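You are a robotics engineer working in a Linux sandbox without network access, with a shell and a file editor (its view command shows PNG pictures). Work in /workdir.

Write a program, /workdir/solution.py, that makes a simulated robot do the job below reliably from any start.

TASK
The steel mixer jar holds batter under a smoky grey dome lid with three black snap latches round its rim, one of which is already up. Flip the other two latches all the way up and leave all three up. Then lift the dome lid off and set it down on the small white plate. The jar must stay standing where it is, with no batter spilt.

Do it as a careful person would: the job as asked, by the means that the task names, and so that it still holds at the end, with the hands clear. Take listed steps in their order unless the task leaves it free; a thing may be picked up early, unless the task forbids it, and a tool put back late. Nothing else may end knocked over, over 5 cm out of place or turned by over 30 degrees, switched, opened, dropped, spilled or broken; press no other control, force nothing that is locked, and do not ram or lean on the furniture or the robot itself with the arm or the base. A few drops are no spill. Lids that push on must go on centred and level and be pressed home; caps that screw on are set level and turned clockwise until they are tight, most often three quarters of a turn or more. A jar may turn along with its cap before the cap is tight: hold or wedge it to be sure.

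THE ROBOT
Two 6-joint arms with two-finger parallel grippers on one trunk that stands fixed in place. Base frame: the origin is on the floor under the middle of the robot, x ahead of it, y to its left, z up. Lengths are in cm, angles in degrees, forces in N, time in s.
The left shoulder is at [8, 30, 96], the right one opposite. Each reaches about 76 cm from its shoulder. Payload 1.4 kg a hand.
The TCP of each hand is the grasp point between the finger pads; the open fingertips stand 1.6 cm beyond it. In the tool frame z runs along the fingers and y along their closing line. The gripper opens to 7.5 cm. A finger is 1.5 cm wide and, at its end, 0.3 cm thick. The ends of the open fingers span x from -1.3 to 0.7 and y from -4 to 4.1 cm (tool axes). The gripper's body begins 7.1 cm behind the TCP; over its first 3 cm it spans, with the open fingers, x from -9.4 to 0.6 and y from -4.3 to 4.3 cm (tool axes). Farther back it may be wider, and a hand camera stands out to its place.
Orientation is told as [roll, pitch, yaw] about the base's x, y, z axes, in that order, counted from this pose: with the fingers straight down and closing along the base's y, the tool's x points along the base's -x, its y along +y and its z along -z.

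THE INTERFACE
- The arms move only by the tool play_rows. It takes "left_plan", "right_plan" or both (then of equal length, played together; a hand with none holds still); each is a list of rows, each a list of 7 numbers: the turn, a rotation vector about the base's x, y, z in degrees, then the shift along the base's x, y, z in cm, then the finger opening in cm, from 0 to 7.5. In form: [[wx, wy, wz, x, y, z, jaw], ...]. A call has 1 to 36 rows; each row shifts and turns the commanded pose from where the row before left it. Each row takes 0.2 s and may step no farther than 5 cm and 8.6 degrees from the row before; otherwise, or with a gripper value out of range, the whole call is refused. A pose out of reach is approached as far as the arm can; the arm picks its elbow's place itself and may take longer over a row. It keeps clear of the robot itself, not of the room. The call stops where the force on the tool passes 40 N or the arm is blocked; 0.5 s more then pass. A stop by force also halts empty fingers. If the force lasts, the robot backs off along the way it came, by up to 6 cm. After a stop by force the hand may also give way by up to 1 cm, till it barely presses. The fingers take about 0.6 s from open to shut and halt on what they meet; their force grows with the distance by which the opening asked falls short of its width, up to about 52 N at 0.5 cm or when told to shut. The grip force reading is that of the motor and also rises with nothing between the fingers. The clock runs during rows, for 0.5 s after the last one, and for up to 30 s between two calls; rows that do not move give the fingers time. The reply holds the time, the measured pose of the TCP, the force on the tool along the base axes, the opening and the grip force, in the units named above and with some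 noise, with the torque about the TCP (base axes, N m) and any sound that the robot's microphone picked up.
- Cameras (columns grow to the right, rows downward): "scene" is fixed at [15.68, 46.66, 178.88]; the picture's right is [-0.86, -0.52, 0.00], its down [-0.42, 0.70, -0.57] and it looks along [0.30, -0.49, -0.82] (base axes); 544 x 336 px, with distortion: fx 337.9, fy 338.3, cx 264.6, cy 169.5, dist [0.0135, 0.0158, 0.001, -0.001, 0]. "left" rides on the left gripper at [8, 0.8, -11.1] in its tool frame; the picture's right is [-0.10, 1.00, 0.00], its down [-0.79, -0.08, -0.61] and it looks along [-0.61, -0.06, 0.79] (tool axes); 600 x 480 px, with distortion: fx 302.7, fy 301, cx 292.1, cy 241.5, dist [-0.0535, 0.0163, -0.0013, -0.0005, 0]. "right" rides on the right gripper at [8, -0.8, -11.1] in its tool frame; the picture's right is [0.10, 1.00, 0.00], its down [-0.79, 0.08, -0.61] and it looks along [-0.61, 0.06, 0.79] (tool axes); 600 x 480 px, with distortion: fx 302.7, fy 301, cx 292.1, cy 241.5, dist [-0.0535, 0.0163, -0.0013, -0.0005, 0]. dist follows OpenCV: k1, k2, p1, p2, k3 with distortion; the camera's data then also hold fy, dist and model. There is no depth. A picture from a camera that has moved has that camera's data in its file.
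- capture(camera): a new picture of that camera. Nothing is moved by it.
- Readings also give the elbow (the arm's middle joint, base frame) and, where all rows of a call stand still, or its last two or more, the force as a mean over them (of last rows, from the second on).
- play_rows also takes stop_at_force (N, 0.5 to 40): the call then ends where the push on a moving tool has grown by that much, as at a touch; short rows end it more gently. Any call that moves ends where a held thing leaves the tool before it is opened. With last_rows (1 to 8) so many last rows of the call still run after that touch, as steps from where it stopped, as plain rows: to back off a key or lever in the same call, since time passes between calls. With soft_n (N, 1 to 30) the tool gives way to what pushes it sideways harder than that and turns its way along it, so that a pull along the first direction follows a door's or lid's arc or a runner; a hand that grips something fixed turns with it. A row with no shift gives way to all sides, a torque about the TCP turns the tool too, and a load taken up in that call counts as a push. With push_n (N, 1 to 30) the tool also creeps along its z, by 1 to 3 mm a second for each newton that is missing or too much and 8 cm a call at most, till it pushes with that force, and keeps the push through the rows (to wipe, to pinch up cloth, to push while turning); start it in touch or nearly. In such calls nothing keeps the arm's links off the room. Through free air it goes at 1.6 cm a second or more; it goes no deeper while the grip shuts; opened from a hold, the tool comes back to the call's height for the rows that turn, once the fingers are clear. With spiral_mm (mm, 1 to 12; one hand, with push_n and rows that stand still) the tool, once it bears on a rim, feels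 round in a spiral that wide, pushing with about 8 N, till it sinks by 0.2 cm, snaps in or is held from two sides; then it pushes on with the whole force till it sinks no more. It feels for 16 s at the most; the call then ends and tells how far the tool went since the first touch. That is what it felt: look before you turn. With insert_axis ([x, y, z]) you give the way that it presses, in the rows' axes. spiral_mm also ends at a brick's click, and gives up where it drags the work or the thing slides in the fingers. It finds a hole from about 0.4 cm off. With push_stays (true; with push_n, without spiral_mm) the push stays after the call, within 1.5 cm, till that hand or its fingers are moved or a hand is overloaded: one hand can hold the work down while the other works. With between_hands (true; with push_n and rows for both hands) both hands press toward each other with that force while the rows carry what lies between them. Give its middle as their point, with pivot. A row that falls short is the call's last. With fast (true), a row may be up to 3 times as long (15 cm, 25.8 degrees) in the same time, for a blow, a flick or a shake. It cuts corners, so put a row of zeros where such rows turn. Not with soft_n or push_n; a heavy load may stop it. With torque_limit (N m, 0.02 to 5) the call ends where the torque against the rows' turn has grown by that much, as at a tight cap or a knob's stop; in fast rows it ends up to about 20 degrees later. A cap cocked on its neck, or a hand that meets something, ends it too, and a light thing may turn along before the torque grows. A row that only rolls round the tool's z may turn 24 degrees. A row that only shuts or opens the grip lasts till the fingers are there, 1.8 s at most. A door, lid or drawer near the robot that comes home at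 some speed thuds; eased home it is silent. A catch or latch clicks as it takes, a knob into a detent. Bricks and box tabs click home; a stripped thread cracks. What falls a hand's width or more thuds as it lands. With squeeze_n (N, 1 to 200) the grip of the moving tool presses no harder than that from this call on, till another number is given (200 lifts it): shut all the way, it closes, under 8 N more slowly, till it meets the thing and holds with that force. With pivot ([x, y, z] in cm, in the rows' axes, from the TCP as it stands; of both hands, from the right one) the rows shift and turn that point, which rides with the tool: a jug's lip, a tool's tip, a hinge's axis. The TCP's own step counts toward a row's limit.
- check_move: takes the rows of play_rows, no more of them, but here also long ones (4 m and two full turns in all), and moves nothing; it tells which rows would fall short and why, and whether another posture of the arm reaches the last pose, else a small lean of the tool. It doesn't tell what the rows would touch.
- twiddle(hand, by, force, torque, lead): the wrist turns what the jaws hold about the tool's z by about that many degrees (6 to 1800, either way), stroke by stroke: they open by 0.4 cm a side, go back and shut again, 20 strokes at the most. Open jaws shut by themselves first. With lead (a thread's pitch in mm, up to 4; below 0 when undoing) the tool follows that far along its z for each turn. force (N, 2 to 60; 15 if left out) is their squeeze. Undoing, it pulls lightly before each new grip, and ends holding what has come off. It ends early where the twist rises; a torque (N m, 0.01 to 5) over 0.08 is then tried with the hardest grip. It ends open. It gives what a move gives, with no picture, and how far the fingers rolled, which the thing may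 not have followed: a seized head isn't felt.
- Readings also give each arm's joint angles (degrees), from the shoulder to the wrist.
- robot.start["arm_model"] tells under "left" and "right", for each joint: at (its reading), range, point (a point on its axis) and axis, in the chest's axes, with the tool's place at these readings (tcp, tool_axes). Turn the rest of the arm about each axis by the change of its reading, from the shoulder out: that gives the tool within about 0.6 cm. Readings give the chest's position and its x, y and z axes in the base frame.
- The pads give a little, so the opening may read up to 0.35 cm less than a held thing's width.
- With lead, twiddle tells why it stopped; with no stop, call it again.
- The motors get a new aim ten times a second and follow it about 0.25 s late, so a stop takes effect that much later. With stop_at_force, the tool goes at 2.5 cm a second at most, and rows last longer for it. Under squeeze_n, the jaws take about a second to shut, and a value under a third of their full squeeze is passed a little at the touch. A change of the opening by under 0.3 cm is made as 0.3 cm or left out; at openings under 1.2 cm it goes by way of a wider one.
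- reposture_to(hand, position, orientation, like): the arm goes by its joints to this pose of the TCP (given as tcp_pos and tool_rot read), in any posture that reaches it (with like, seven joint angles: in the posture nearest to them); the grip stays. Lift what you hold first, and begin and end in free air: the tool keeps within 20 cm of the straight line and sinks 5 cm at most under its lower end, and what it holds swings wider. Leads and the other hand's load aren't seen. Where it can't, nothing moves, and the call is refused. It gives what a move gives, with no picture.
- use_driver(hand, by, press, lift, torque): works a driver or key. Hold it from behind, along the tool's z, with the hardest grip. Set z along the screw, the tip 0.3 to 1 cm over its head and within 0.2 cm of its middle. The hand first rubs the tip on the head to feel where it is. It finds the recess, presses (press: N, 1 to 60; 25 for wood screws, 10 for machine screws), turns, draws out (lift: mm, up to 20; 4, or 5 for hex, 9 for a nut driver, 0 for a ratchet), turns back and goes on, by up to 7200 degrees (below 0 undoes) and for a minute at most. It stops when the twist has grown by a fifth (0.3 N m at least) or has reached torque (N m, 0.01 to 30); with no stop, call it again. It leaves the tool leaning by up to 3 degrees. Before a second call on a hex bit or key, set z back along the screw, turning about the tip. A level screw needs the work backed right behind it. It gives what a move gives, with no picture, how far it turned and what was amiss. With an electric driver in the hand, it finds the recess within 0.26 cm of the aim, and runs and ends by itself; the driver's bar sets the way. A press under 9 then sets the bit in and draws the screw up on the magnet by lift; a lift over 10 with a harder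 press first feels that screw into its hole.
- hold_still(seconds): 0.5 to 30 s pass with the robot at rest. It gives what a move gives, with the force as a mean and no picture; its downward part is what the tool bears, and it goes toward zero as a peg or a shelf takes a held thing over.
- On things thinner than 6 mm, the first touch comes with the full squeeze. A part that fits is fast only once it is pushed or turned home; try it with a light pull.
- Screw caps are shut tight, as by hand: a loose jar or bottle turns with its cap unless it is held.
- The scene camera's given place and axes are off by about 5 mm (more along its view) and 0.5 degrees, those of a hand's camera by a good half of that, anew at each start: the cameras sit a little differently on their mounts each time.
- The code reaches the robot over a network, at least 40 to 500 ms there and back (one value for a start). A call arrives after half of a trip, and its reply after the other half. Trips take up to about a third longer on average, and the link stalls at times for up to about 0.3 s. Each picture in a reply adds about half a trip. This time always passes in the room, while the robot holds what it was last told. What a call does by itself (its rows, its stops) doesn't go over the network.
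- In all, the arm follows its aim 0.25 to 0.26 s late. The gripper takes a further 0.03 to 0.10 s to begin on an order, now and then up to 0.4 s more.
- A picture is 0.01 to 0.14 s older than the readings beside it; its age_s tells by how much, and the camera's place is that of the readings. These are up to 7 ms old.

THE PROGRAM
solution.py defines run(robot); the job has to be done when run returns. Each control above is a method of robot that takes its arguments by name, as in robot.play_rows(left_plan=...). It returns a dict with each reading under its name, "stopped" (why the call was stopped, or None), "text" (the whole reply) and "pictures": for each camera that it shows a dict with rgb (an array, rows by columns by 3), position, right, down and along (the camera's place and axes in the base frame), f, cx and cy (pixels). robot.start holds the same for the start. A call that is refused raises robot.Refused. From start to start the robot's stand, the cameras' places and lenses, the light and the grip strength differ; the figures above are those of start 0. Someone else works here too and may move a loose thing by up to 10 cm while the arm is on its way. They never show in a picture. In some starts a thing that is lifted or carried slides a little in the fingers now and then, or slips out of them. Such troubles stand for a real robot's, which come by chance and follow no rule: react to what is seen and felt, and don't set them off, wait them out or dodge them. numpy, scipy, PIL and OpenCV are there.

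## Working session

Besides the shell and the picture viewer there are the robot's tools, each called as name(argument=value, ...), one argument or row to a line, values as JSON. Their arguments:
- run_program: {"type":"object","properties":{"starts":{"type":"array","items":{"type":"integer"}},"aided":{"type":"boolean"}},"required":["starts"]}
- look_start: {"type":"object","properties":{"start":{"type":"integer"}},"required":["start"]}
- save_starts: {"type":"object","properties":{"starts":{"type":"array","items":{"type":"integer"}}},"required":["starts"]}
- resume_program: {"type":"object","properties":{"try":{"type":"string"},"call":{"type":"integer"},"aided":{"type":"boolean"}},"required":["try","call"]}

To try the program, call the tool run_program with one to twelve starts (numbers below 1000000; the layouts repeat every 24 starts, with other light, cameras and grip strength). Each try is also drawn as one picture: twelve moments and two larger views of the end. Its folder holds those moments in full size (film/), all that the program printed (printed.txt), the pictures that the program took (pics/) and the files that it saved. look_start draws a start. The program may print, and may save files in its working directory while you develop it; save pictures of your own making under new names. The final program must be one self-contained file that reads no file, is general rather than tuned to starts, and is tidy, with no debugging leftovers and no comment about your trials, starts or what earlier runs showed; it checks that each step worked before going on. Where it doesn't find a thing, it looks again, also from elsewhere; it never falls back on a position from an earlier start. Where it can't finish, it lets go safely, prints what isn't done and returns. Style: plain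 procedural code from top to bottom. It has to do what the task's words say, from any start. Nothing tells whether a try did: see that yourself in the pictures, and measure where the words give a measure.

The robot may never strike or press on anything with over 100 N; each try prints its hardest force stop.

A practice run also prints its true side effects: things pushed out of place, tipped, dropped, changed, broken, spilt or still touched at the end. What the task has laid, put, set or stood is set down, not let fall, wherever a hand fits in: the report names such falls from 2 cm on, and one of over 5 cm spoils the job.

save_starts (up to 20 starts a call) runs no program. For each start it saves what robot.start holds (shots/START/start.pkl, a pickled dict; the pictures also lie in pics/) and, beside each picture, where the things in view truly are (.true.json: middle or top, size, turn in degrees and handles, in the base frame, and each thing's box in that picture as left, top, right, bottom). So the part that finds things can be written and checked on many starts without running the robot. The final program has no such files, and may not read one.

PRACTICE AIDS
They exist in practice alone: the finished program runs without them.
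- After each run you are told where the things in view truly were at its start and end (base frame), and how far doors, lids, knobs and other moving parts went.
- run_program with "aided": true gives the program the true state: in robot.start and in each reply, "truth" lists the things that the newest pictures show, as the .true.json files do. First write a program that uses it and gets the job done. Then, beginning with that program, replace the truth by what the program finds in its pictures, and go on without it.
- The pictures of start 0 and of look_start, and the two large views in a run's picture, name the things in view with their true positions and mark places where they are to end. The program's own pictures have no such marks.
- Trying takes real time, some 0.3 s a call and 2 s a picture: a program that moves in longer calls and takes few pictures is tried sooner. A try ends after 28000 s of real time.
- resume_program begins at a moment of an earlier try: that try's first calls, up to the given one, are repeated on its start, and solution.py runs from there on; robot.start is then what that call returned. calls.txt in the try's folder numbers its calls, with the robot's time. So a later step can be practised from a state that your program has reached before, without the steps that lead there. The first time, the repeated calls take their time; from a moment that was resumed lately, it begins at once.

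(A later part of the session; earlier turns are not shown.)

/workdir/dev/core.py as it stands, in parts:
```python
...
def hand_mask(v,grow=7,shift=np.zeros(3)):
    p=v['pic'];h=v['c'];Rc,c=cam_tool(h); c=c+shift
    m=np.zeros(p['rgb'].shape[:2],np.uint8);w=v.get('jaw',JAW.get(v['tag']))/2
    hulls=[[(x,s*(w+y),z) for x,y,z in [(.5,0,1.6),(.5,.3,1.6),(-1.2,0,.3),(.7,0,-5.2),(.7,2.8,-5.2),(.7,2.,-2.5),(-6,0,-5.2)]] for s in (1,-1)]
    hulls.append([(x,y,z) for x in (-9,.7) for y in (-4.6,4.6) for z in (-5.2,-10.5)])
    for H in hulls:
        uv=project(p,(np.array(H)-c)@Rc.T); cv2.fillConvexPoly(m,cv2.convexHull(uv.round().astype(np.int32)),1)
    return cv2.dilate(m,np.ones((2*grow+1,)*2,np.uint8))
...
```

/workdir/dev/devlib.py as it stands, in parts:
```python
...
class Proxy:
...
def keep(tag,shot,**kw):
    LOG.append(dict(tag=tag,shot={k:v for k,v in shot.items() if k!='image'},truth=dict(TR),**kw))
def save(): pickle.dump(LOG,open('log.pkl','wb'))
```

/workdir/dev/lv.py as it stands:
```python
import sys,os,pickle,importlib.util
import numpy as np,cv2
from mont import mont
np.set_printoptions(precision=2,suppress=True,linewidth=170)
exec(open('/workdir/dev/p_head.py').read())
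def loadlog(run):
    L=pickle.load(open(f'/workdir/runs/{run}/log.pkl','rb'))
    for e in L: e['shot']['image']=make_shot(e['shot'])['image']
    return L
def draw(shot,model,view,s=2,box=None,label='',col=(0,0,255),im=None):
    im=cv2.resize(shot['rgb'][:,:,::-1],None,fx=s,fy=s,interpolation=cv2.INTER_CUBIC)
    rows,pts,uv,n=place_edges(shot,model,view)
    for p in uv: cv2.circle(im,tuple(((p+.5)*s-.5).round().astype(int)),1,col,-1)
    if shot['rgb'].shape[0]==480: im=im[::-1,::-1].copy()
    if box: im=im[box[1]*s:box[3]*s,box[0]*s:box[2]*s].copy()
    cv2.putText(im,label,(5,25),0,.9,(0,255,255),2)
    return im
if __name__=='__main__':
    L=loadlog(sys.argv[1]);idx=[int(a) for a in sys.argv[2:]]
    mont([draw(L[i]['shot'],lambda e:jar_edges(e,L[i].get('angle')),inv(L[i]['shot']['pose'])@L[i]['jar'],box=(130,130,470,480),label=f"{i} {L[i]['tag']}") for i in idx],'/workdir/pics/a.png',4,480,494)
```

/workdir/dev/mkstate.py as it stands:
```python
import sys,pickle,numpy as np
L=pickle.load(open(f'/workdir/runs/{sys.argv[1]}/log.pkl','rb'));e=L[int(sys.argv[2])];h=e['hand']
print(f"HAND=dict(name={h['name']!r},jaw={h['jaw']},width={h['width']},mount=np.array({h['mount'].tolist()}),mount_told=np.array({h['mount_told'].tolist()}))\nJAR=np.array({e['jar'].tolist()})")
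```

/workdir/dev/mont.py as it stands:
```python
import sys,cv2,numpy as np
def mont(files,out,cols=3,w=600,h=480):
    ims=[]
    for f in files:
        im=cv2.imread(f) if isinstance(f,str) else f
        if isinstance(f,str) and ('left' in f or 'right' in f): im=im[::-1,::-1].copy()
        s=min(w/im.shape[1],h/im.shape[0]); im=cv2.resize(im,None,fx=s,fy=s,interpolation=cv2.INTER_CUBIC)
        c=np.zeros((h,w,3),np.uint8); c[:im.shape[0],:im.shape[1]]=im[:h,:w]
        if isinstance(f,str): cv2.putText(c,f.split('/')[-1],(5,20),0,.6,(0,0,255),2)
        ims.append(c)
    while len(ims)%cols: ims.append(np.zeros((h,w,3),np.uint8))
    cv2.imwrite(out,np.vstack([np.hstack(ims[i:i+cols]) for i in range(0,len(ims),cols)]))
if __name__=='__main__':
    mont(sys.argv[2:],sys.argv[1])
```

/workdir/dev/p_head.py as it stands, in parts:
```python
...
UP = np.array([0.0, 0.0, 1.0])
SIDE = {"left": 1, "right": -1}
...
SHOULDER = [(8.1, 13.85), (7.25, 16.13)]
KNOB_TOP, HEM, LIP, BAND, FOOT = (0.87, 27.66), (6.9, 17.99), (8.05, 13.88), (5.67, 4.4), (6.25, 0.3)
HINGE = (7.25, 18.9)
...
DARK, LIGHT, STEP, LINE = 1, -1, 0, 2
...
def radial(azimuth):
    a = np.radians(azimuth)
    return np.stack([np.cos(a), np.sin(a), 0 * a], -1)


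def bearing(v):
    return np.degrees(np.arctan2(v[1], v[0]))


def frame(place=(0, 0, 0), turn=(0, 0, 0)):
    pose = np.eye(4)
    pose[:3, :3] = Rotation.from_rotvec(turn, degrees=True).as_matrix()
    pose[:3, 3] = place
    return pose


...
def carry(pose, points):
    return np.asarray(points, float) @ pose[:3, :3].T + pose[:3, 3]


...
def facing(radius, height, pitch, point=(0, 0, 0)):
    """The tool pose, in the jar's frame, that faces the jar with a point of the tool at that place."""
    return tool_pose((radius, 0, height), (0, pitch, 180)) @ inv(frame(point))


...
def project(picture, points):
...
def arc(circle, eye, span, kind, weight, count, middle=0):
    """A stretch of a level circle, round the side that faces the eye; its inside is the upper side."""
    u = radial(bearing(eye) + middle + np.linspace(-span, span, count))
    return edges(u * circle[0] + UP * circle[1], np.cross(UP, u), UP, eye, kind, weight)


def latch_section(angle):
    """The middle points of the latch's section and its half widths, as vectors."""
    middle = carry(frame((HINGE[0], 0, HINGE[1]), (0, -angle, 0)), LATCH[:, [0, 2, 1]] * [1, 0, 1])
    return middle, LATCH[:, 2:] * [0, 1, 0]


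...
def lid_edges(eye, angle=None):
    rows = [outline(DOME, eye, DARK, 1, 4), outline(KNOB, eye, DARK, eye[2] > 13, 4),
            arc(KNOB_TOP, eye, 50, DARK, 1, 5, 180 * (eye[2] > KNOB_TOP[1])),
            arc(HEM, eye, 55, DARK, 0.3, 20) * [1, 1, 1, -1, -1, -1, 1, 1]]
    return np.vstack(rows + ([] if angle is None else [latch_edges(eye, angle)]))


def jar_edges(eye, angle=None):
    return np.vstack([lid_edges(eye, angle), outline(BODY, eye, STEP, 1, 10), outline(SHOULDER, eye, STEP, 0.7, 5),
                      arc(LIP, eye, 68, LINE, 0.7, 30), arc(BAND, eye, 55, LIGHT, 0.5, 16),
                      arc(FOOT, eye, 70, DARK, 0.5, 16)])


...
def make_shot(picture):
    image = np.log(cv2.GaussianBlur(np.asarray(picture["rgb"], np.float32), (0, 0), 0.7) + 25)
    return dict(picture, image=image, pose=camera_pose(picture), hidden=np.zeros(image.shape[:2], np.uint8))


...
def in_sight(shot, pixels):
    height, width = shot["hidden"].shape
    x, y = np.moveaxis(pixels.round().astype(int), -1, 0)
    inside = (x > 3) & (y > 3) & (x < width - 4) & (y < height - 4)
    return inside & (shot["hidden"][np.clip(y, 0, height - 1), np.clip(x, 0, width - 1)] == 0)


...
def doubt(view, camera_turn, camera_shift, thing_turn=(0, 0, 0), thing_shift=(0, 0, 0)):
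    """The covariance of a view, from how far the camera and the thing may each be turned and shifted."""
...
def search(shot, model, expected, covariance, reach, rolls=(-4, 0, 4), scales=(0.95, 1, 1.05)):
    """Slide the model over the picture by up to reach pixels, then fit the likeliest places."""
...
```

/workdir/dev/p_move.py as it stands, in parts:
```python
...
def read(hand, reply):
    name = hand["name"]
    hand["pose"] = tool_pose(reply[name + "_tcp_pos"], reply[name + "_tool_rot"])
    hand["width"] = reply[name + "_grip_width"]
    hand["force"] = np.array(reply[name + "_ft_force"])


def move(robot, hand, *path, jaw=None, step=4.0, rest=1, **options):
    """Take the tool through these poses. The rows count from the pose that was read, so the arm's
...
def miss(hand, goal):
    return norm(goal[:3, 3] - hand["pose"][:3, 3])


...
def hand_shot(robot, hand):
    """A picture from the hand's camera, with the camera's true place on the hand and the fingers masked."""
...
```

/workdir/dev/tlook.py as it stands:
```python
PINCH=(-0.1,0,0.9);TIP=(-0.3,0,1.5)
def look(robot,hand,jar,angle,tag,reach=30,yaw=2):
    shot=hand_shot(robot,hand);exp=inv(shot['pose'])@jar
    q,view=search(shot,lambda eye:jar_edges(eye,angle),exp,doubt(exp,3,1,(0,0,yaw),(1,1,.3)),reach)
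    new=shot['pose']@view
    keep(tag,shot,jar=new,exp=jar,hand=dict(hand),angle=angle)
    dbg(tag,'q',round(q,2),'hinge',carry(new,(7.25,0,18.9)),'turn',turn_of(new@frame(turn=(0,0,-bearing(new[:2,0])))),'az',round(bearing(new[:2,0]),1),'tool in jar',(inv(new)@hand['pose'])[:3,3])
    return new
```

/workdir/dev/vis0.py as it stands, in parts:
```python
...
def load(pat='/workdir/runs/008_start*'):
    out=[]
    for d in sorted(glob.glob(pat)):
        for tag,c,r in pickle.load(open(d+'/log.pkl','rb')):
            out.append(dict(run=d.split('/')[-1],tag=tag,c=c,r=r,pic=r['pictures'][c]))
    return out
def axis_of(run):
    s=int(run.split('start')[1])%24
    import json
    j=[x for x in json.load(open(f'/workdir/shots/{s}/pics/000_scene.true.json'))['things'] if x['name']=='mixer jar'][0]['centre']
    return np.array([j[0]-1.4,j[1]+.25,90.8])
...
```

```bash
cd /workdir/dev; grep -v '#' ../runs/012_start2/dbg.txt | cut -c1-150 | sed -n '19,40p';  grep capture ../runs/012_start2/dbg.txt | sed -n '19,40p' | cut -c1-22,150-200; python lv.py 012_start2 16 21 23 24 25 26 30 32
```

```text
arc105 q 0.44 hinge [ 51.82  -5.35 110.09] turn [ 2.92 -0.34  0.03] az -122.4 tool in jar [12.05  0.04 21.17]
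arcx q 0.47 hinge [ 51.86  -5.3  110.07] turn [ 2.85 -0.34  0.03] az -122.4 tool in jar [11.77 -0.09 21.53]
after q 0.51 hinge [ 52.23  -5.45 109.94] turn [ 1.52 -0.6   0.  ] az -123.3 tool in jar [17.3  -0.25 21.91]
far q 0.49 hinge [ 52.03   6.83 109.19] turn [-2.19  1.31 -0.02] az 119.5 tool in jar [21.14  0.25 21.34]
pre3 q 0.39 hinge [ 53.13   7.27 108.24] turn [-0.01  2.82  0.03] az 119.7 tool in jar [14.3   0.8  16.69]
pre1.5 q 0.41 hinge [ 53.03   7.29 108.27] turn [1.24 1.71 0.01] az 119.5 tool in jar [12.35  0.26 14.96]
pre0.6 q 0.42 hinge [ 53.06   7.3  108.37] turn [1.43 1.79 0.02] az 119.5 tool in jar [10.94  0.08 15.09]
pre0 q 0.43 hinge [ 53.11   7.33 108.4 ] turn [0.87 2.12 0.02] az 119.8 tool in jar [10.19 -0.03 15.13]
at q 0.49 hinge [ 53.1    7.35 108.43] turn [0.78 1.6  0.01] az 119.2 tool in jar [ 9.49  0.21 15.19]
miss [0.05 0.21 0.  ]
rel q 0.52 hinge [ 52.78   7.27 109.21] turn [-1.31  2.27 -0.  ] az 118.8 tool in jar [14.53 -0.65 16.96]
low q 0.3 hinge [ 54.06   6.42 109.05] turn [-1.97  0.98 -0.02] az 120.5 tool in jar [17.13  0.86 14.61]
arc50 q 0.33 hinge [ 52.96   7.08 108.67] turn [-0.05  1.1   0.  ] az 119.9 tool in jar [10.78 -0.52 15.57]
arc70 q 0.34 hinge [ 52.99   6.9  108.7 ] turn [0.83 1.36 0.01] az 119.9 tool in jar [12.59  0.01 18.88]
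arc85 q 0.35 hinge [ 52.85   6.51 108.75] turn [0.4  1.36 0.01] az 119.5 tool in jar [12.95 -0.22 19.56]
arc95 q 0.35 hinge [ 52.81   6.43 108.72] turn [0.08 1.42 0.01] az 119.4 tool in jar [12.55 -0.24 20.44]
arc100 q 0.37 hinge [ 52.72   6.51 108.71] turn [-0.5   0.77 -0.  ] az 119.4 tool in jar [12.1  -0.02 20.6 ]
arc105 q 0.35 hinge [ 52.73   6.46 108.72] turn [-0.5   0.83 -0.  ] az 119.4 tool in jar [12.09  0.03 20.8 ]
after q 0.5 hinge [ 52.44   7.08 109.12] turn [-1.71  1.49 -0.01] az 118.1 tool in jar [16.39  0.6  21.87]
  #43 capture right |r.0 0|side  [44.0, 27.0, 91.0] -90.0 0
  #46 capture right |r.0 0|side  [44.0, 27.0, 91.0] -90.0 0
  #49 capture left |ri0 0|side  [44.0, 27.0, 91.0] -90.0 0
  #51 capture left |ri0 0|side  [44.0, 27.0, 91.0] -90.0 0
  #53 capture left |ri0 0|side  [44.0, 27.0, 91.0] -90.0 0
  #55 capture left |ri0 0|side  [44.0, 27.0, 91.0] -90.0 0
  #57 capture left |ri0 0|side  [44.0, 27.0, 91.0] -90.0 0
  #59 capture left |ri0 0|side  [44.0, 27.0, 91.0] -90.0 0
  #64 capture left |ri0 0|side  [44.0, 27.0, 91.0] -90.0 0
  #66 capture left |ri0 0|side  [44.0, 27.0, 91.0] -90.0 0
  #70 capture left |ri0 0|side  [44.0, 26.4, 91.0] -86.0 0
  #72 capture left |ri0 0|side  [44.0, 26.4, 91.0] -86.0 0
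  #74 capture left |ri0 0|side  [44.0, 26.4, 91.0] -86.0 0
  #76 capture left |ri.0 0|side  [44.0, 26.4, 91.0] -86.0 0
  #78 capture left |ri.0 0|side  [44.0, 26.4, 91.0] -86.0 0
  #80 capture left |ri.0 0|side  [44.0, 26.4, 91.0] -86.0 0
  #83 capture left |ri.0 0|side  [44.0, 26.4, 91.0] -86.0 0
```

View /workdir/pics/a.png

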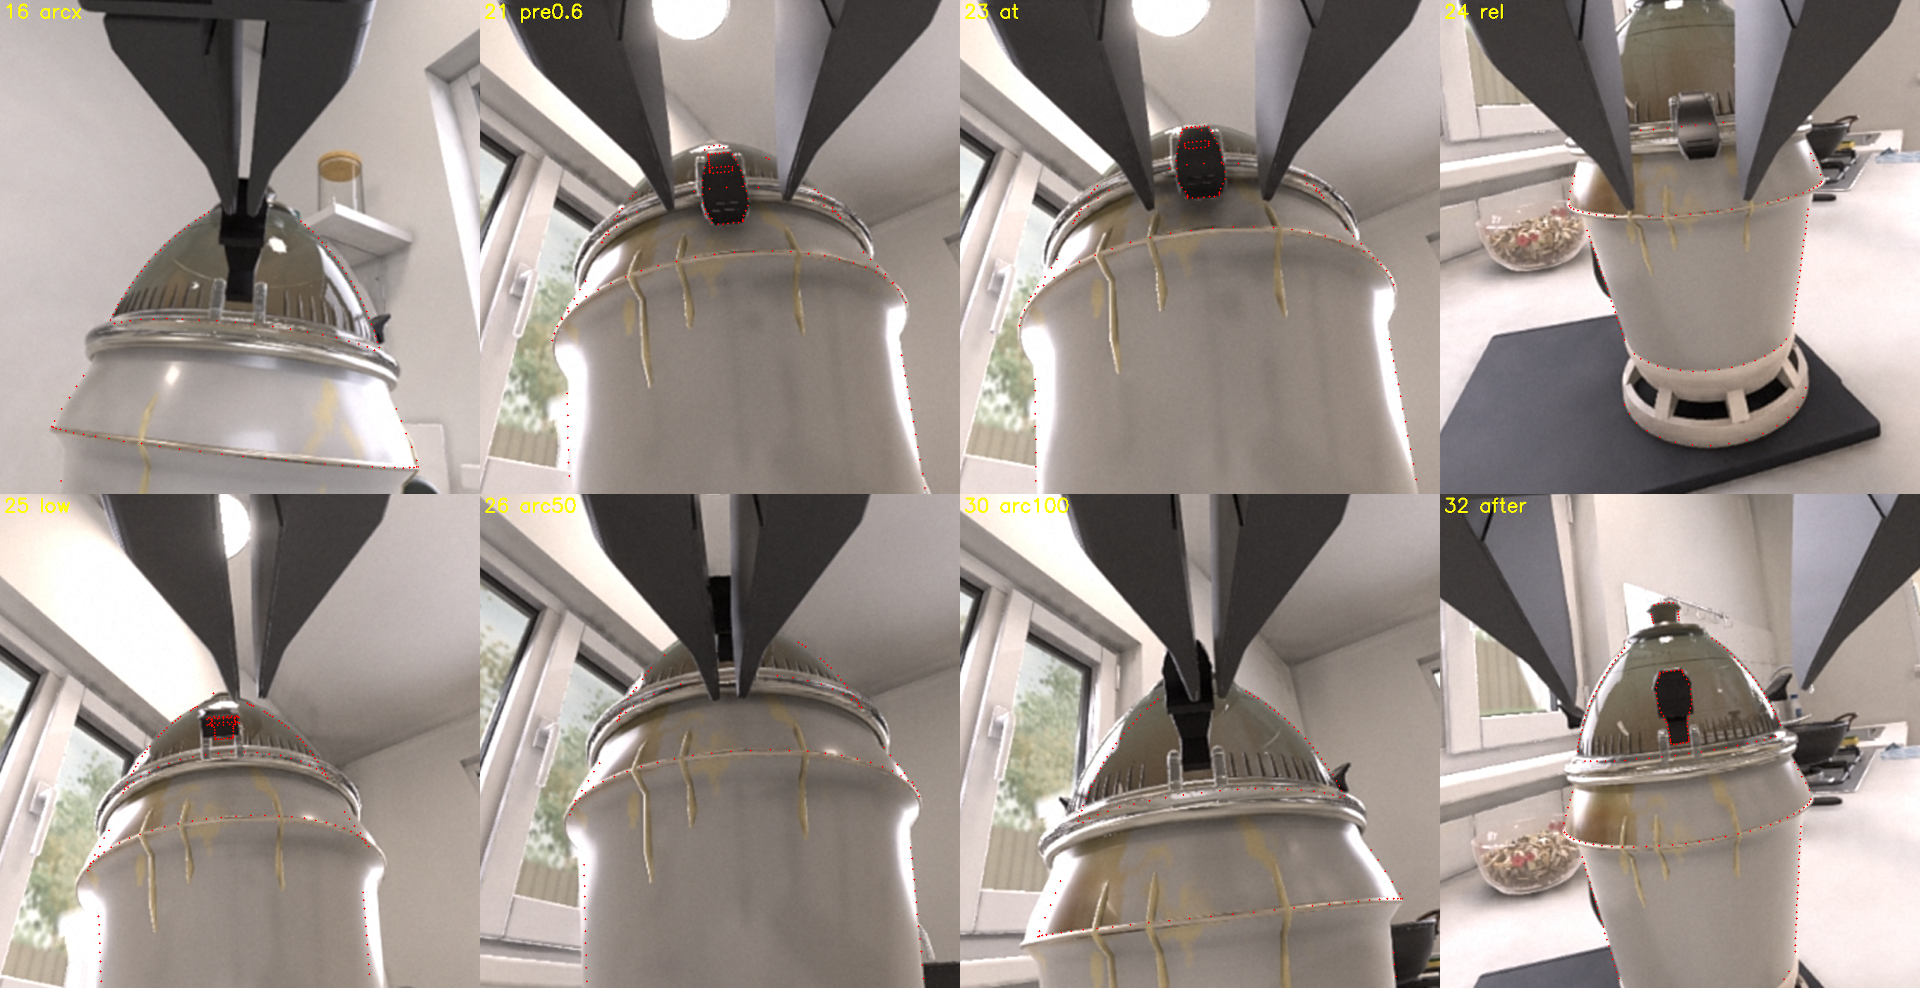

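```bash
cd /workdir/dev; cat > mkset.py <<'E'
# gather hand views with truth boxes into one light dataset
from lv import *
import glob,core
out=[]
S=pickle.load(open('S.pkl','rb'));P=pickle.load(open('poses.pkl','rb'))
V=[v for v in core.load() if v['c']!='scene' and v['tag']!='home']
for v,(R,t,q) in zip(V,P):
    shot=make_shot(v['pic']);shot['hidden']=core.hand_mask(v);s=SIDE[v['c']]
    view=np.eye(4);view[:3,:3]=R;view[:3,3]=t*.99+R@UP*18.9*(.99-1)
    tr=v['r']['truth'];tr=tr.get('things',tr) if isinstance(tr,dict) else tr
    Z=frame(turn=(0,0,121.3*s));shot.pop('image')
    out.append(dict(run=v['run'],tag=v['tag'],hand=v['c'],shot=shot,view=view@Z,exp=inv(shot['pose'])@frame(core.axis_of(v['run']))@Z,truth={x['name']:x for x in tr},angle=0.))
for run in sys.argv[1:]:
    for e in pickle.load(open(f'/workdir/runs/{run}/log.pkl','rb')):
        if 'hand' not in e: continue
        h=e['hand']['name'];n='right lid clamp' if h=='left' else 'back lid clamp';sh=e['shot']
        out.append(dict(run=run,tag=e['tag'],hand=h,shot=sh,view=inv(sh['pose'])@e['jar'],exp=inv(sh['pose'])@e['exp'],truth=e['truth'],angle=e['truth'][n]['now']))
pickle.dump(out,open('set.pkl','wb'));print(len(out))
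def ring(r,z): return radial(np.arange(0,360,3))*r+UP*z
for e in out[16:24]+out[160:200:4]:
    b=lambda P:np.r_[project(e['shot'],carry(e['view'],P)).min(0),project(e['shot'],carry(e['view'],P)).max(0)].round(0)
    n='right lid clamp' if e['hand']=='left' else 'back lid clamp';a,w=latch_section(e['angle'])
    print(e['tag'],'lid',e['truth']['dome lid']['box'],b(ring(7.8,17.2))[[0,2]],'jar',e['truth']['mixer jar']['box'],b(ring(8.05,13.88))[[0,2]],'latch',e['truth'][n]['box'],b(np.r_[a+w,a-w]))
E
python mkset.py 009_start2 012_start2 012_start0
```

```text
254Traceback (most recent call last):
  File "/workdir/dev/mkset.py", line 23, in <module>
    print(e['tag'],'lid',e['truth']['dome lid']['box'],b(ring(7.8,17.2))[[0,2]],'jar',e['truth']['mixer jar']['box'],b(ring(8.05,13.88))[[0,2]],'latch',e['truth'][n]['box'],b(np.r_[a+w,a-w]))
                         ~~~~~~~~~~~~~~~~~~~~~~^^^^^^^
KeyError: 'box'
```

```bash
cd /workdir/dev; python - <<'E'
import pickle
S=pickle.load(open('set.pkl','rb'))
print(S[17]['truth']['dome lid'],S[200]['truth']['dome lid'])
L=pickle.load(open('/workdir/runs/008_start1/log.pkl','rb'));print(L[4][2].keys(),type(L[4][2]['truth']),L[4][2]['pictures']['left'].keys())
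E
ls ../runs/012_start2/pics | head -5
```

```text
{'name': 'dome lid', 'centre': [56.0, -4.0, 111.7], 'size': [15.6, 15.7, 9.0], 'yaw': -13.0, 'tilt': 0, 'foot_top_z': [107.2, 116.2]} {'name': 'dome lid', 'centre': [56.0, 0.9, 111.7], 'size': [15.6, 15.7, 9.0], 'yaw': -13.0, 'tilt': 0, 'foot_top_z': [107.2, 116.2]}
dict_keys(['stopped', 'text', 'taken', 'truth', 'pictures']) <class 'list'> dict_keys(['position', 'right', 'down', 'along', 'f', 'cx', 'cy', 'fy', 'dist', 'model', 'age_s', 'rgb'])
000_left.json
000_left.png
000_right.json
000_right.png
000_scene.json
```

```bash
cd /workdir/dev; sed -i '/^def ring/,$d' mkset.py; cat > v4.py <<'E'
from lv import *
S=pickle.load(open('set.pkl','rb'))
s=70;rr,zz=np.meshgrid(np.arange(6,9,1/s),np.arange(19.5,12.8,-1/s));rows=[]
for h in ('left','right'):
  ims=[]
  for tags in (('pre1.5','pre0.6','pre0','at'),('p95','p95n'),('p80',),('arc85','arc95','arc100','arc105'),('p60',),('far',),('back',),('knob',)):
    A=[]
    for e in S:
        if e['hand']!=h or e['tag'] not in tags: continue
        eye=inv(e['view'])[:3,3];g=make_shot(e['shot'])['image'].mean(2)
        for d in (-40,-34,-28,-22,-16,16,22,28,34,40):
            az=bearing(eye)+d
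            if abs(az)<13: continue
            uv=project(e['shot'],carry(e['view'],rr[...,None]*radial(az)+zz[...,None]*UP))
            if in_sight(e['shot'],uv).mean()<.97: continue
            im=cv2.remap(g,uv.astype(np.float32),None,cv2.INTER_CUBIC);A.append(im-im.mean())
    im=np.clip(128+np.median(A,0)*220,0,255).astype(np.uint8) if A else np.zeros(rr.shape,np.uint8)
    im=cv2.cvtColor(im,cv2.COLOR_GRAY2BGR)
    for z in range(13,20):
        cv2.putText(im,str(z),(0,int((19.5-z)*s)+4),0,.45,(0,0,255),1)
        for r in (7,8): cv2.circle(im,(int((r-6)*s),int((19.5-z)*s)),2,(0,0,255),-1)
    cv2.putText(im,tags[0],(40,20),0,.6,(0,255,255),2);ims.append(im)
  rows.append(np.hstack(ims))
cv2.imwrite('/workdir/pics/a.png',np.vstack(rows))
E
python v4.py
```

```text
(no output)
```

View /workdir/pics/a.png

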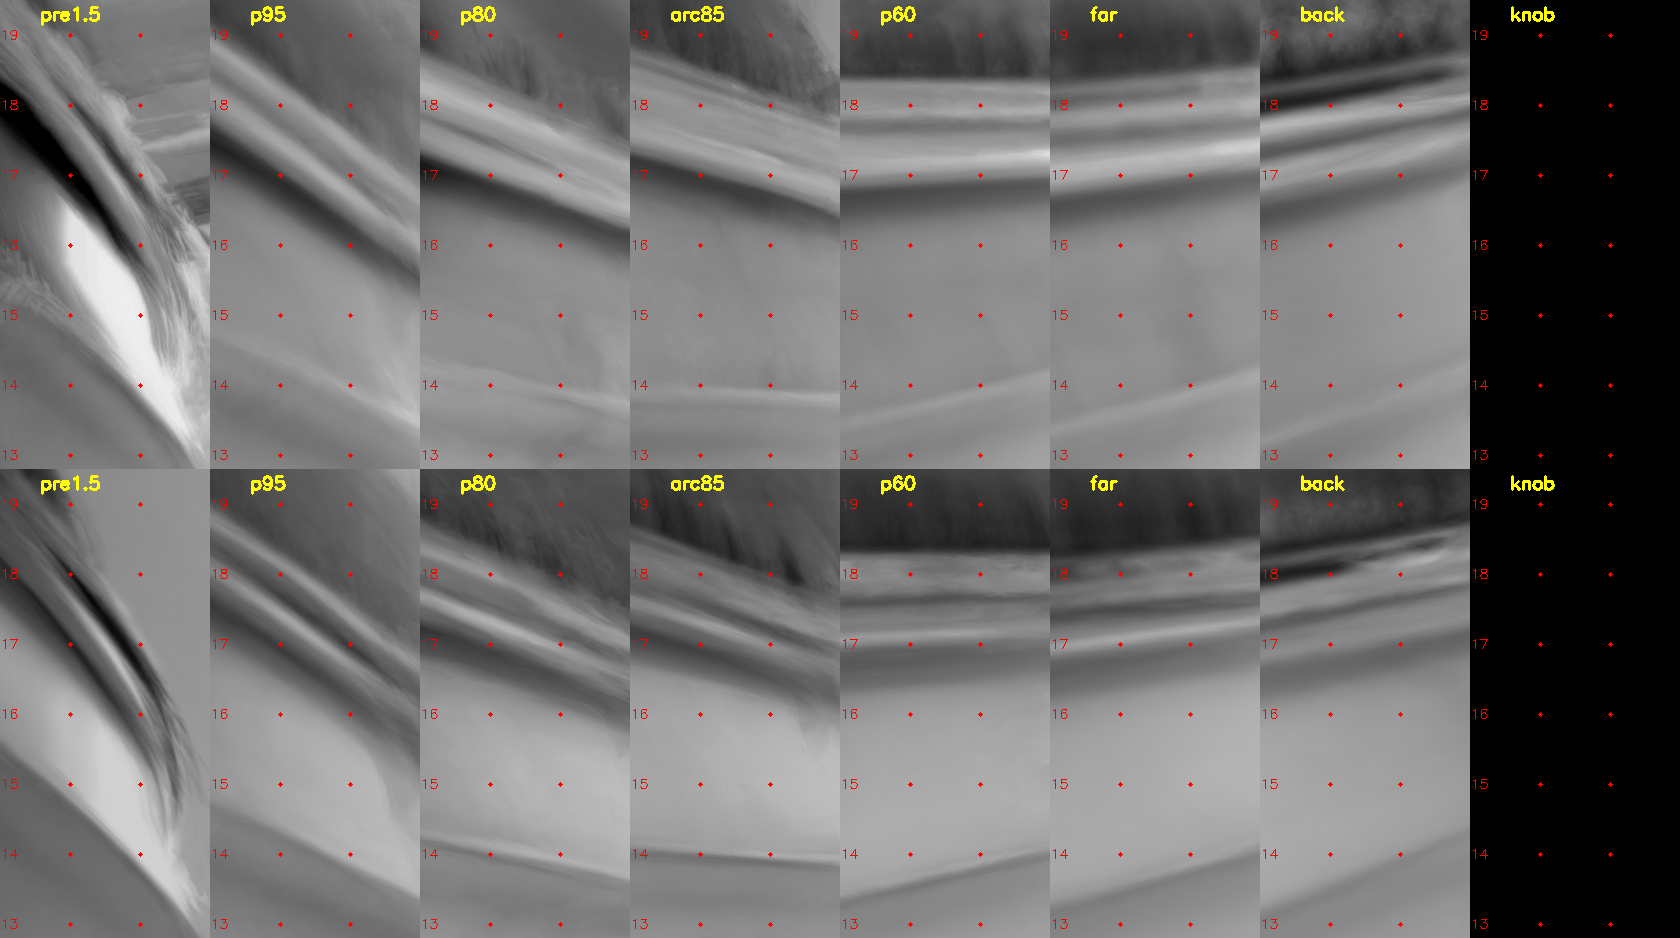

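```bash
cd /workdir/dev; python - <<'E'
s=open('p_head.py').read()
s=s.replace("KNOB_TOP, HEM, LIP, BAND, FOOT = (0.87, 27.66), (6.9, 17.99), (8.05, 13.88), (5.67, 4.4), (6.25, 0.3)",
"KNOB_TOP, HEM, RIM = (0.87, 27.66), (7.0, 18.32), (7.3, 16.87)\nLIP, BAND, FOOT = (8.05, 13.88), (5.67, 4.4), (6.25, 0.3)")
s=s.replace("arc(HEM, eye, 55, DARK, 0.3, 20) * [1, 1, 1, -1, -1, -1, 1, 1]]","arc(HEM, eye, 55, LIGHT, 0.7, 24)]")
s=s.replace("arc(LIP, eye, 68, LINE, 0.7, 30), arc(BAND","arc(RIM, eye, 55, DARK, 0.7, 24), arc(LIP, eye, 68, LINE, 0.7, 30),\n                      arc(BAND")
s=s.replace("its inside is the upper side","its outside is the upper side")
open('p_head.py','w').write(s)
E
cat > ev.py <<'E'
import lv,sys,time
from lv import *
S=pickle.load(open('set.pkl','rb'))
def evaluate(sel,useangle=True,seed=0):
    rng=np.random.default_rng(seed);res={}
    for i,e in enumerate(S):
        if not sel(e): continue
        shot=dict(make_shot(e['shot']),hidden=e['shot']['hidden']);exp=e['exp']@frame(rng.normal(0,.4,3))
        ang=e['angle'] if useangle or e['angle']==0 else None
        q,view=lv.search(shot,lambda eye:lv.jar_edges(eye,ang),exp,doubt(exp,3,1,(0,0,2),(1,1,.3)),70 if e['run'][:3]=='008' else 40)
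        res[i]=(q,view)
    return res
def table(res):
    G={}
    for i,(q,view) in res.items():
        e=S[i];jar=e['shot']['pose']@view;s=SIDE[e['hand']]
        G.setdefault((e['run'],e['hand']),[]).append((e['tag'],q,carry(frame(turn=(0,0,-121*s))@jar,(7.25,0,18.9))))
    for k,L in G.items():
        m=np.median([x[2] for x in L],0)
        print(k[0],k[1][0],' '.join(f"{t[:4]}:{(p-m)[0]:+.1f}/{q*100:.0f}" for t,q,p in L))
if __name__=='__main__':
    t=time.time();table(evaluate(lambda e:e['run'][:3]!='008' or e['hand']=='left' and e['tag'] in('far','p80','p95','p95n','p60')));print(time.time()-t)
E
python ev.py
```

```text
008_start0 l far:+0.2/52 p80:-0.1/54 p95:+0.1/48 p95n:-0.1/48 p60:+0.0/55
008_start1 l far:+0.4/56 p80:+0.0/56 p95:-0.2/47 p95n:-0.4/47 p60:+0.4/56
008_start11 l far:-0.1/45 p80:+0.3/48 p95:-0.1/40 p95n:+0.0/43 p60:+0.0/45
008_start2 l far:+0.0/51 p80:+0.2/51 p95:-0.2/42 p95n:-0.3/42 p60:+0.2/52
008_start22 l far:-0.0/44 p80:+0.1/47 p95:+0.1/40 p95n:-0.2/39 p60:+0.0/46
008_start4 l far:-0.5/43 p80:+0.1/45 p95:+0.3/42 p95n:+0.0/42 p60:-0.3/47
008_start5 l far:+0.4/52 p80:+0.0/50 p95:-0.3/44 p95n:-0.6/41 p60:+0.4/52
008_start7 l far:+0.1/48 p80:+0.0/48 p95:-0.1/41 p95n:-0.4/40 p60:+0.1/49
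008_start8 l far:+0.1/41 p80:+0.0/45 p95:+0.1/40 p95n:-0.2/43 p60:-0.0/43
008_start9 l far:+0.3/53 p80:-0.1/53 p95:+0.0/46 p95n:-0.3/45 p60:+0.1/54
009_start2 r far:-1.4/51 pre3:-1.3/43 pre1:-1.2/43 pre0:-1.3/42 pre0:-1.4/41 at:-1.4/43 rel:-0.1/50 low:+0.4/45 arc7:+0.2/42 arc1:+0.3/48 arc1:+0.2/46 arcx:+0.3/44 arcx:+0.3/45 afte:+0.1/51
009_start2 l far:+0.0/49 pre3:+0.1/41 pre1:-0.1/40 pre0:-0.0/42 pre0:-0.0/46 at:-0.1/44 at:-0.1/43 at:-0.1/43 rel:+0.2/47 low:+0.1/40 arc7:+0.2/43 arc1:+0.4/45 arc1:+0.3/49 afte:-0.0/47
012_start2 r far:-0.1/52 pre3:+0.0/41 pre1:+0.0/44 pre0:-0.1/41 pre0:-0.0/41 at:-0.1/41 at:-0.1/42 at:-0.1/42 rel:-0.2/44 low:+0.3/42 arc5:+0.2/38 arc7:+0.1/47 arc8:-0.0/46 arc9:+0.1/47 arc1:+0.1/46 arc1:+0.1/48 arcx:+0.0/49 afte:-0.0/49
012_start2 l far:+0.0/50 pre3:+0.0/40 pre1:-0.2/41 pre0:-0.2/43 pre0:-0.2/43 at:-0.2/49 rel:-0.0/45 low:+0.6/35 arc5:-0.2/37 arc7:+0.2/45 arc8:+0.1/45 arc9:+0.1/44 arc1:+0.2/44 arc1:+0.2/45 afte:-0.1/51
012_start0 r far:-0.3/55 pre3:-0.1/47 pre1:-0.1/48 pre0:-0.1/48 pre0:-0.2/47 at:-0.2/48 rel:-0.4/50 low:+0.2/49 arc5:+0.1/46 arc7:+0.2/51 arc8:+0.1/50 arc9:+0.1/51 arc1:+0.1/52 arc1:+0.1/51 arcx:+0.1/49 afte:-0.3/52
012_start0 l far:-0.1/53 pre3:+0.0/48 pre1:+0.2/45 pre0:+0.0/43 pre0:+0.0/46 at:-0.0/48 at:+0.0/48 at:-0.0/43 rel:+0.5/32 low:+0.7/24 arc5:+1.9/21 arc7:-0.0/45 arc8:-0.0/44 arc9:-0.7/43 arc1:-0.3/43 arc1:-0.2/42 afte:+0.3/55
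39.1223840713501
```

```bash
cd /workdir/dev; grep -v capture ../runs/012_start0/dbg.txt | cut -c1-160 | tail -32 | head -16;  grep capture ../runs/012_start0/dbg.txt | tail -10 | head -6 | cut -c1-170; python lv.py 012_start0 23 24 25 26 27 28 29 32
```

```text
miss [-0.02  0.02 -0.49]
  #56 l 58.8 2 [55.94, 8.32, 106.75] [166.3, -77.1, 137.1] F [-1.9, 1.1, -1.1] w 3.59 0.2  
at q 0.48 hinge [ 56.73   6.57 111.03] turn [-0.38 -4.8   0.1 ] az 123.1 tool in jar [ 9.38 -0.06 14.68]
miss [-0.05 -0.06 -0.51]
  #58 l 60.1 2 [55.96, 8.34, 107.07] [164.0, -76.7, 139.1] F [-0.8, 0.8, -1.5] w 3.59 0.1  
at q 0.46 hinge [ 56.82   6.63 111.1 ] turn [-0.42 -4.54  0.09] az 123.3 tool in jar [ 9.34 -0.06 14.92]
miss [-0.09 -0.06 -0.26]
  #60 l 61.5 2 [55.92, 8.37, 107.34] [163.5, -76.5, 139.6] F [1.0, 0.7, -2.3] w 3.59 0.1  
  #61 l 62.9 3 [55.91, 8.38, 107.37] [164.1, -76.8, 139.1] F [2.5, 0.1, 0.2] w 1.52 51.8  
  #62 l 65.6 11 [54.26, 10.41, 111.3] [7.1, -53.4, -62.6] F [0.8, 0.9, 0.5] w 1.48 51.9  ['heard: pop']
  #63 l 66.8 2 [54.26, 10.4, 111.28] [7.1, -53.4, -62.6] F [-2.9, 0.5, -1.3] w 3.59 0.1  
  #64 l 67.8 2 [52.37, 12.8, 110.27] [5.9, -52.6, -61.8] F [5.6, -0.9, 2.5] w 3.59 0.1  
rel q 0.48 hinge [ 56.93   7.18 110.23] turn [ 2.18 -5.5   0.06] az 123.7 tool in jar [14.5   0.6  19.16]
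  #66 l 70.2 8 [52.81, 14.36, 105.71] [150.4, -75.8, 153.0] F [-1.3, -0.9, 1.7] w 0.59 0.1  
low q 0.28 hinge [ 56.55   6.73 109.23] turn [ 4.96 -4.37 -0.1 ] az 123.5 tool in jar [15.57 -0.75 14.99]
  #68 l 71.8 4 [54.25, 11.19, 103.63] [144.3, -79.9, 158.4] F [-3.3, 0.6, 0.2] w 0.59 0.1  
  #59 capture left |right -0.0|back  114.9|front 114.6|mixer [62.5, 0.6, 99.4] -13.0 0|dome  [61.1, 1.0, 111.7] -13.0 0|lid s [61.3, 0.9, 117.1] -13.0 0|side  [49.0, 27.0
  #65 capture left |right 38.4|back  114.5|front 114.3|mixer [62.2, 1.0, 99.4] -12.0 0|dome  [60.5, 1.5, 112.3] -11.0 5|lid s [61.1, 1.2, 117.7] -11.0 5|side  [49.0, 27.0
  #67 capture left |right 38.4|back  114.5|front 114.3|mixer [62.2, 1.0, 99.4] -12.0 0|dome  [60.5, 1.5, 112.3] -11.0 5|lid s [61.1, 1.2, 117.7] -11.0 5|side  [49.0, 27.0
  #71 capture left |right 38.4|back  114.5|front 114.3|mixer [62.2, 1.0, 99.4] -12.0 0|dome  [60.5, 1.5, 112.3] -11.0 5|lid s [61.1, 1.2, 117.7] -11.0 5|side  [49.0, 27.0
  #73 capture left |right 79.8|back  114.1|front 114.3|mixer [62.2, 1.0, 99.4] -12.0 0|dome  [60.8, 1.3, 111.7] -10.0 0|lid s [61.0, 1.2, 117.1] -10.0 0|side  [49.0, 27.0
  #75 capture left |right 96.1|back  114.1|front 114.3|mixer [62.2, 1.0, 99.4] -12.0 0|dome  [60.8, 1.3, 111.7] -10.0 0|lid s [61.0, 1.2, 117.1] -10.0 0|side  [49.0, 27.0
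```

View /workdir/pics/a.png

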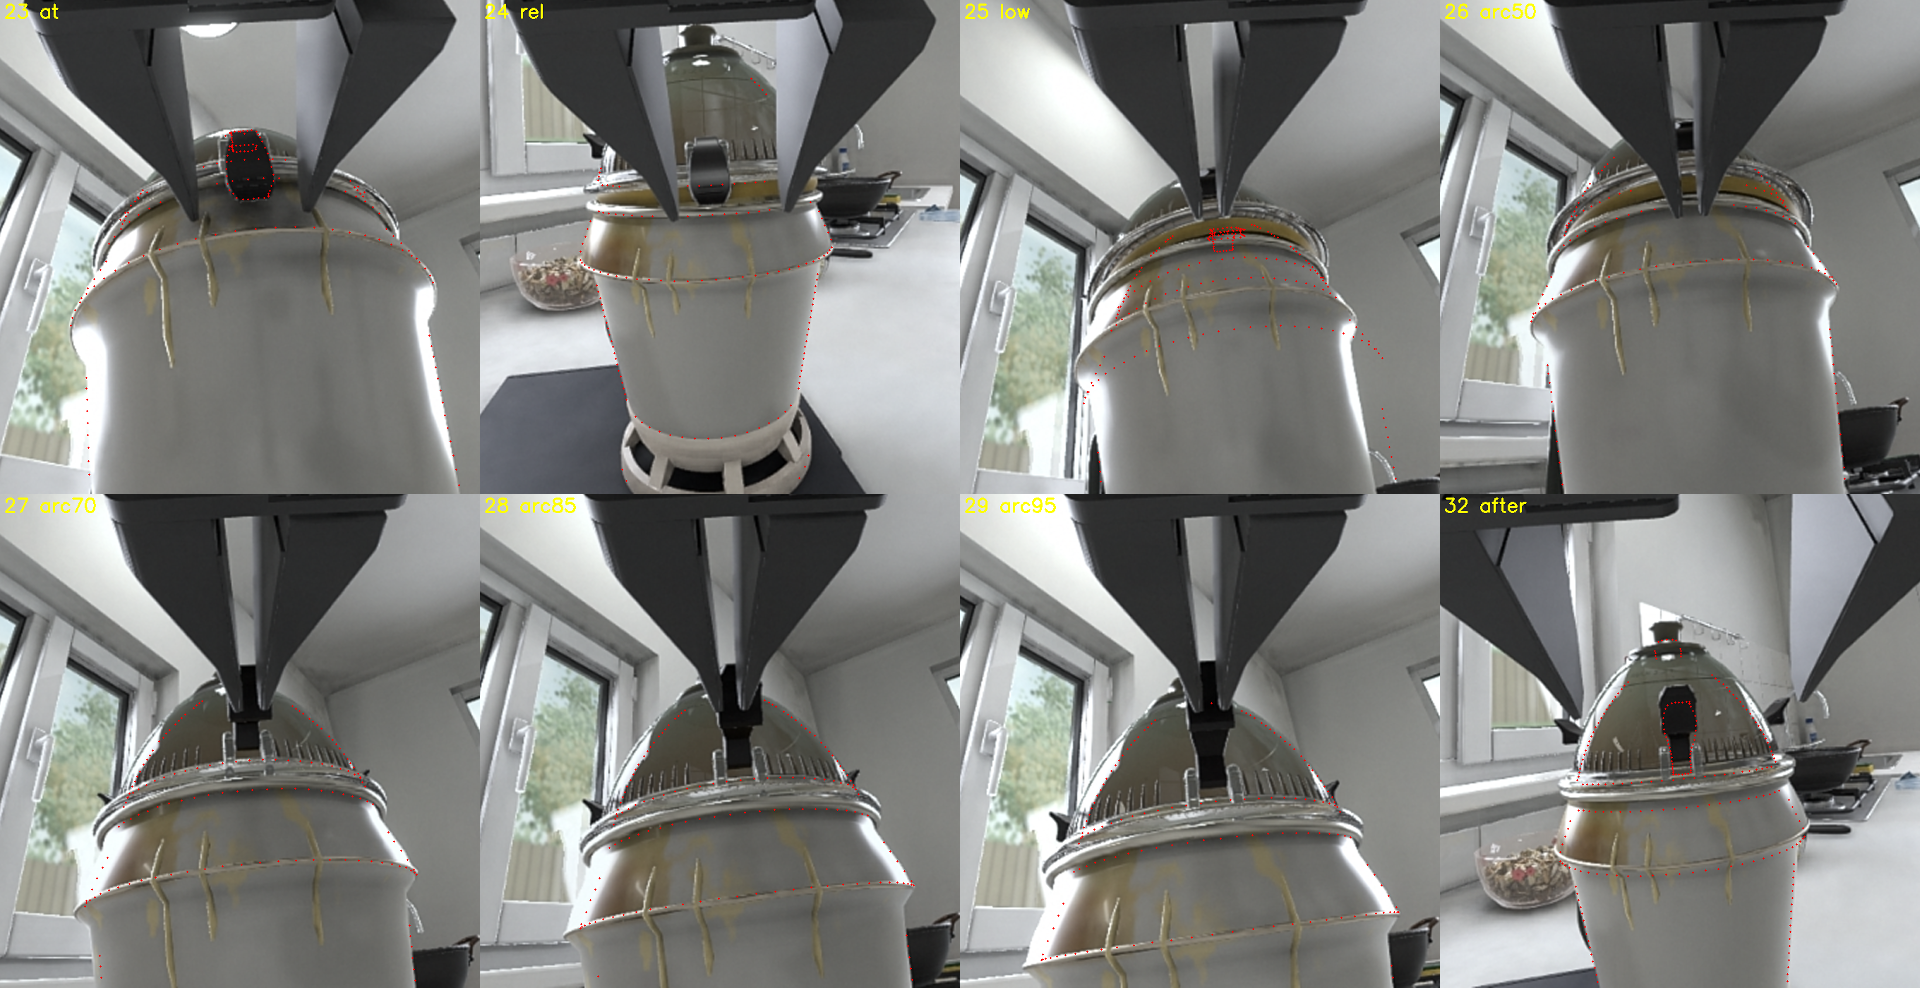

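```bash
cd /workdir/dev; grep heard ../runs/012_start2/dbg.txt | cut -c1-150; python -c "
import pickle;D=pickle.load(open('/workdir/shots/0/start.pkl','rb'));print(D['arm_model']['left']['range'],D['arm_model']['right']['range'])"
cat > t3.py <<'E'
G=(0,0,1.0)
def run(robot):
    robot=Proxy(robot);hand=HAND;jar=look(robot,hand,JAR,115,'x')
    try:
        P=-55;d=np.array([np.sin(np.radians(-P)),np.cos(np.radians(-P))]);r,z=7.6,18.85
        move(robot,hand,jaw=4.2)
        for out in (6,3,1.5,.6,0):
            move(robot,hand,jar@facing(r+out*d[0],z+out*d[1],P,G),step=2)
            jar=look(robot,hand,jar,115,f'g{out}');print(out,carry(inv(jar)@hand['pose'],G))
        if miss(hand,jar@facing(r,z,P,G))>.15: move(robot,hand,jar@facing(r,z,P,G));jar=look(robot,hand,jar,115,'g');print(carry(inv(jar)@hand['pose'],G))
        move(robot,hand,jaw=0,rest=3,squeeze_n=200);look(robot,hand,jar,115,'shut');print('w',hand['width'],tr())
        for dz in (.7,.7,1,2,3):
            move(robot,hand,frame((0,0,dz))@hand['pose'],step=.5);keep('lift',hand_shot(robot,hand),jar=jar,hand=dict(hand),exp=jar);print(hand['pose'][2,3].round(1),hand['width'],tr())
        robot.hold_still(seconds=5);robot.capture(camera='scene');print(tr())
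    finally: save()
E
(cat p_head.py p_move.py devlib.py tlook.py; python mkstate.py 012_start2 32; cat t3.py) > ../solution.py; python -m py_compile ../solution.py
```

```text
  #42 r 43.2 2 [49.35, -9.15, 112.54] [43.0, -87.7, 14.5] F [-1.8, -1.4, -2.7] w 0.46 0.1  ['heard: pop']
  #44 r 45.6 7 [46.45, -13.66, 112.65] [1.0, -63.9, 57.1] F [-4.5, -0.6, -3.8] w 0.46 0.1  ['heard: snap']
[[-148.0, 173.0], [-88.0, 118.0], [0.0, 0.0], [2.0, 175.0], [-88.0, 88.0], [2.0, 178.0], [-118.0, 118.0]] [[-148.0, 173.0], [-88.0, 118.0], [0.0, 0.0], [2.0, 175.0], [-88.0, 88.0], [2.0, 178.0], [-118.0, 118.0]]
```

resume_program(
  try="012_start2",
  call=82,
  aided=true,
)

```text
start 2: the program ran to its end; ended at 114 s after 28 calls; force stops 0; side effects: jar/cap is still touched; picture: runs/013_start2/film.png
truly, at the start (base frame, cm): back lid clamp middle [51.7, -5.9, 107.8], turned to -0.0 degrees (shut 0.0, open 115.0); right lid clamp middle [51.8, 8.0, 107.8], turned to -0.0 degrees (shut 0.0, open 115.0); mixer jar middle [57.4, 0.7, 99.4], turned -13.0 degrees; side plate middle [44.0, 27.0, 91.0], turned -90.0 degrees; dome lid middle [56.0, 1.0, 111.7], turned -13.0 degrees; lid stopper middle [56.3, 0.9, 117.1], turned -13.0 degrees; potato stick middle [64.0, -37.5, 93.3], turned 58.0 degrees; purple spoon middle [69.9, 32.2, 90.7], turned -6.0 degrees; potato stick middle [65.6, -42.3, 92.2], turned -17.0 degrees; potato stick middle [66.1, -40.5, 92.9], turned -2.0 degrees; black board middle [62.0, 1.9, 90.4], turned -50.0 degrees; potato stick middle [66.7, -43.5, 92.5], turned -5.0 degrees; potato stick middle [66.9, -39.2, 92.1], turned -20.0 degrees
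truly, at the end (base frame, cm): back lid clamp middle [51.5, -6.3, 116.4], turned to 114.6 degrees (shut 0.0, open 115.0); right lid clamp middle [51.9, 8.5, 116.3], turned to 114.8 degrees (shut 0.0, open 115.0); mixer jar middle [57.6, 0.6, 99.4], turned -15.0 degrees; dome lid middle [56.2, 1.0, 116.9], turned -14.0 degrees; lid stopper middle [56.4, 1.0, 122.3], turned -14.0 degrees; front lid clamp middle [64.8, 0.8, 116.5], turned to 114.2 degrees (shut 0.0, open 115.0); black board middle [62.0, 1.8, 90.4], turned -50.0 degrees; side plate middle [44.0, 26.4, 91.0], turned -86.0 degrees; potato stick middle [64.0, -37.5, 93.3], turned 58.0 degrees; purple spoon middle [69.9, 32.2, 90.7], turned -6.0 degrees; potato stick middle [66.1, -40.5, 92.9], turned -2.0 degrees; potato stick middle [65.6, -42.3, 92.2], turned -17.0 degrees; potato stick middle [66.7, -43.5, 92.5], turned -5.0 degrees; potato stick middle [66.9, -38.3, 92.3], turned -23.0 degrees; potato stick middle [66.9, -39.2, 92.1], turned -20.0 degrees; scalloped glass bowl middle [67.0, -39.5, 92.6], turned -90.0 degrees
truly, parts that move: back lid clamp turns from 0 (shut) to 115 (open) degrees: -0 at the start, -0 to 115 on the way, 114.6 at the end; right lid clamp turns from 0 (shut) to 115 (open) degrees: -0 at the start, -0 to 115 on the way, 114.8 at the end; front lid clamp turns from 0 (shut) to 115 (open) degrees: 114.8 at the start, 114.2 to 114.8 on the way, 114.2 at the end
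6 [12.53  0.14 22.33]
3 [ 9.94  0.29 20.47]
1.5 [ 8.71 -0.03 20.59]
0.6 [ 8.09  0.01 19.01]
0 [ 7.64  0.14 18.51]
[ 7.51  0.07 18.66]
w 2.02 |right 115.0|back  114.8|front 114.3|mixer [57.6, 0.6, 99.4] -14.0 0|dome  [56.2, 0.9, 111.7] -14.0 0|lid s [56.4, 0.9, 117.1] -14.0 0|side  [44.0, 26.4, 91.0] -86.0 0
109.6 2.02 |right 115.0|back  114.8|front 114.3|mixer [57.6, 0.6, 99.4] -14.0 0|dome  [56.2, 0.9, 111.7] -14.0 0|lid s [56.4, 0.9, 117.1] -14.0 0|side  [44.0, 26.4, 91.0] -86.0 0
109.7 2.02 |right 114.9|back  114.8|front 114.3|mixer [57.6, 0.6, 99.4] -14.0 0|dome  [56.2, 1.0, 111.7] -14.0 0|lid s [56.5, 0.9, 117.1] -14.0 0|side  [44.0, 26.4, 91.0] -86.0 0
109.8 2.02 |right 114.9|back  114.8|front 114.3|mixer [57.7, 0.6, 99.4] -14.0 0|dome  [56.3, 0.9, 111.7] -14.0 0|lid s [56.6, 0.8, 117.2] -14.0 0|side  [44.0, 26.4, 91.0] -86.0 0
112.7 2.02 |right 114.9|back  114.7|front 114.3|mixer [57.6, 0.6, 99.4] -15.0 0|dome  [56.0, 1.0, 114.7] -14.0 0|lid s [56.3, 1.0, 120.1] -14.0 0|side  [44.0, 26.4, 91.0] -86.0 0
114.7 2.02 |right 114.9|back  114.7|front 114.2|mixer [57.6, 0.6, 99.4] -15.0 0|dome  [56.2, 1.0, 116.9] -14.0 1|lid s [56.3, 1.0, 122.4] -14.0 1|side  [44.0, 26.4, 91.0] -86.0 0
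|right 114.8|back  114.6|front 114.2|mixer [57.6, 0.6, 99.4] -15.0 0|dome  [56.2, 1.0, 116.9] -14.0 1|lid s [56.4, 1.0, 122.3] -14.0 1|side  [44.0, 26.4, 91.0] -86.0 0
```

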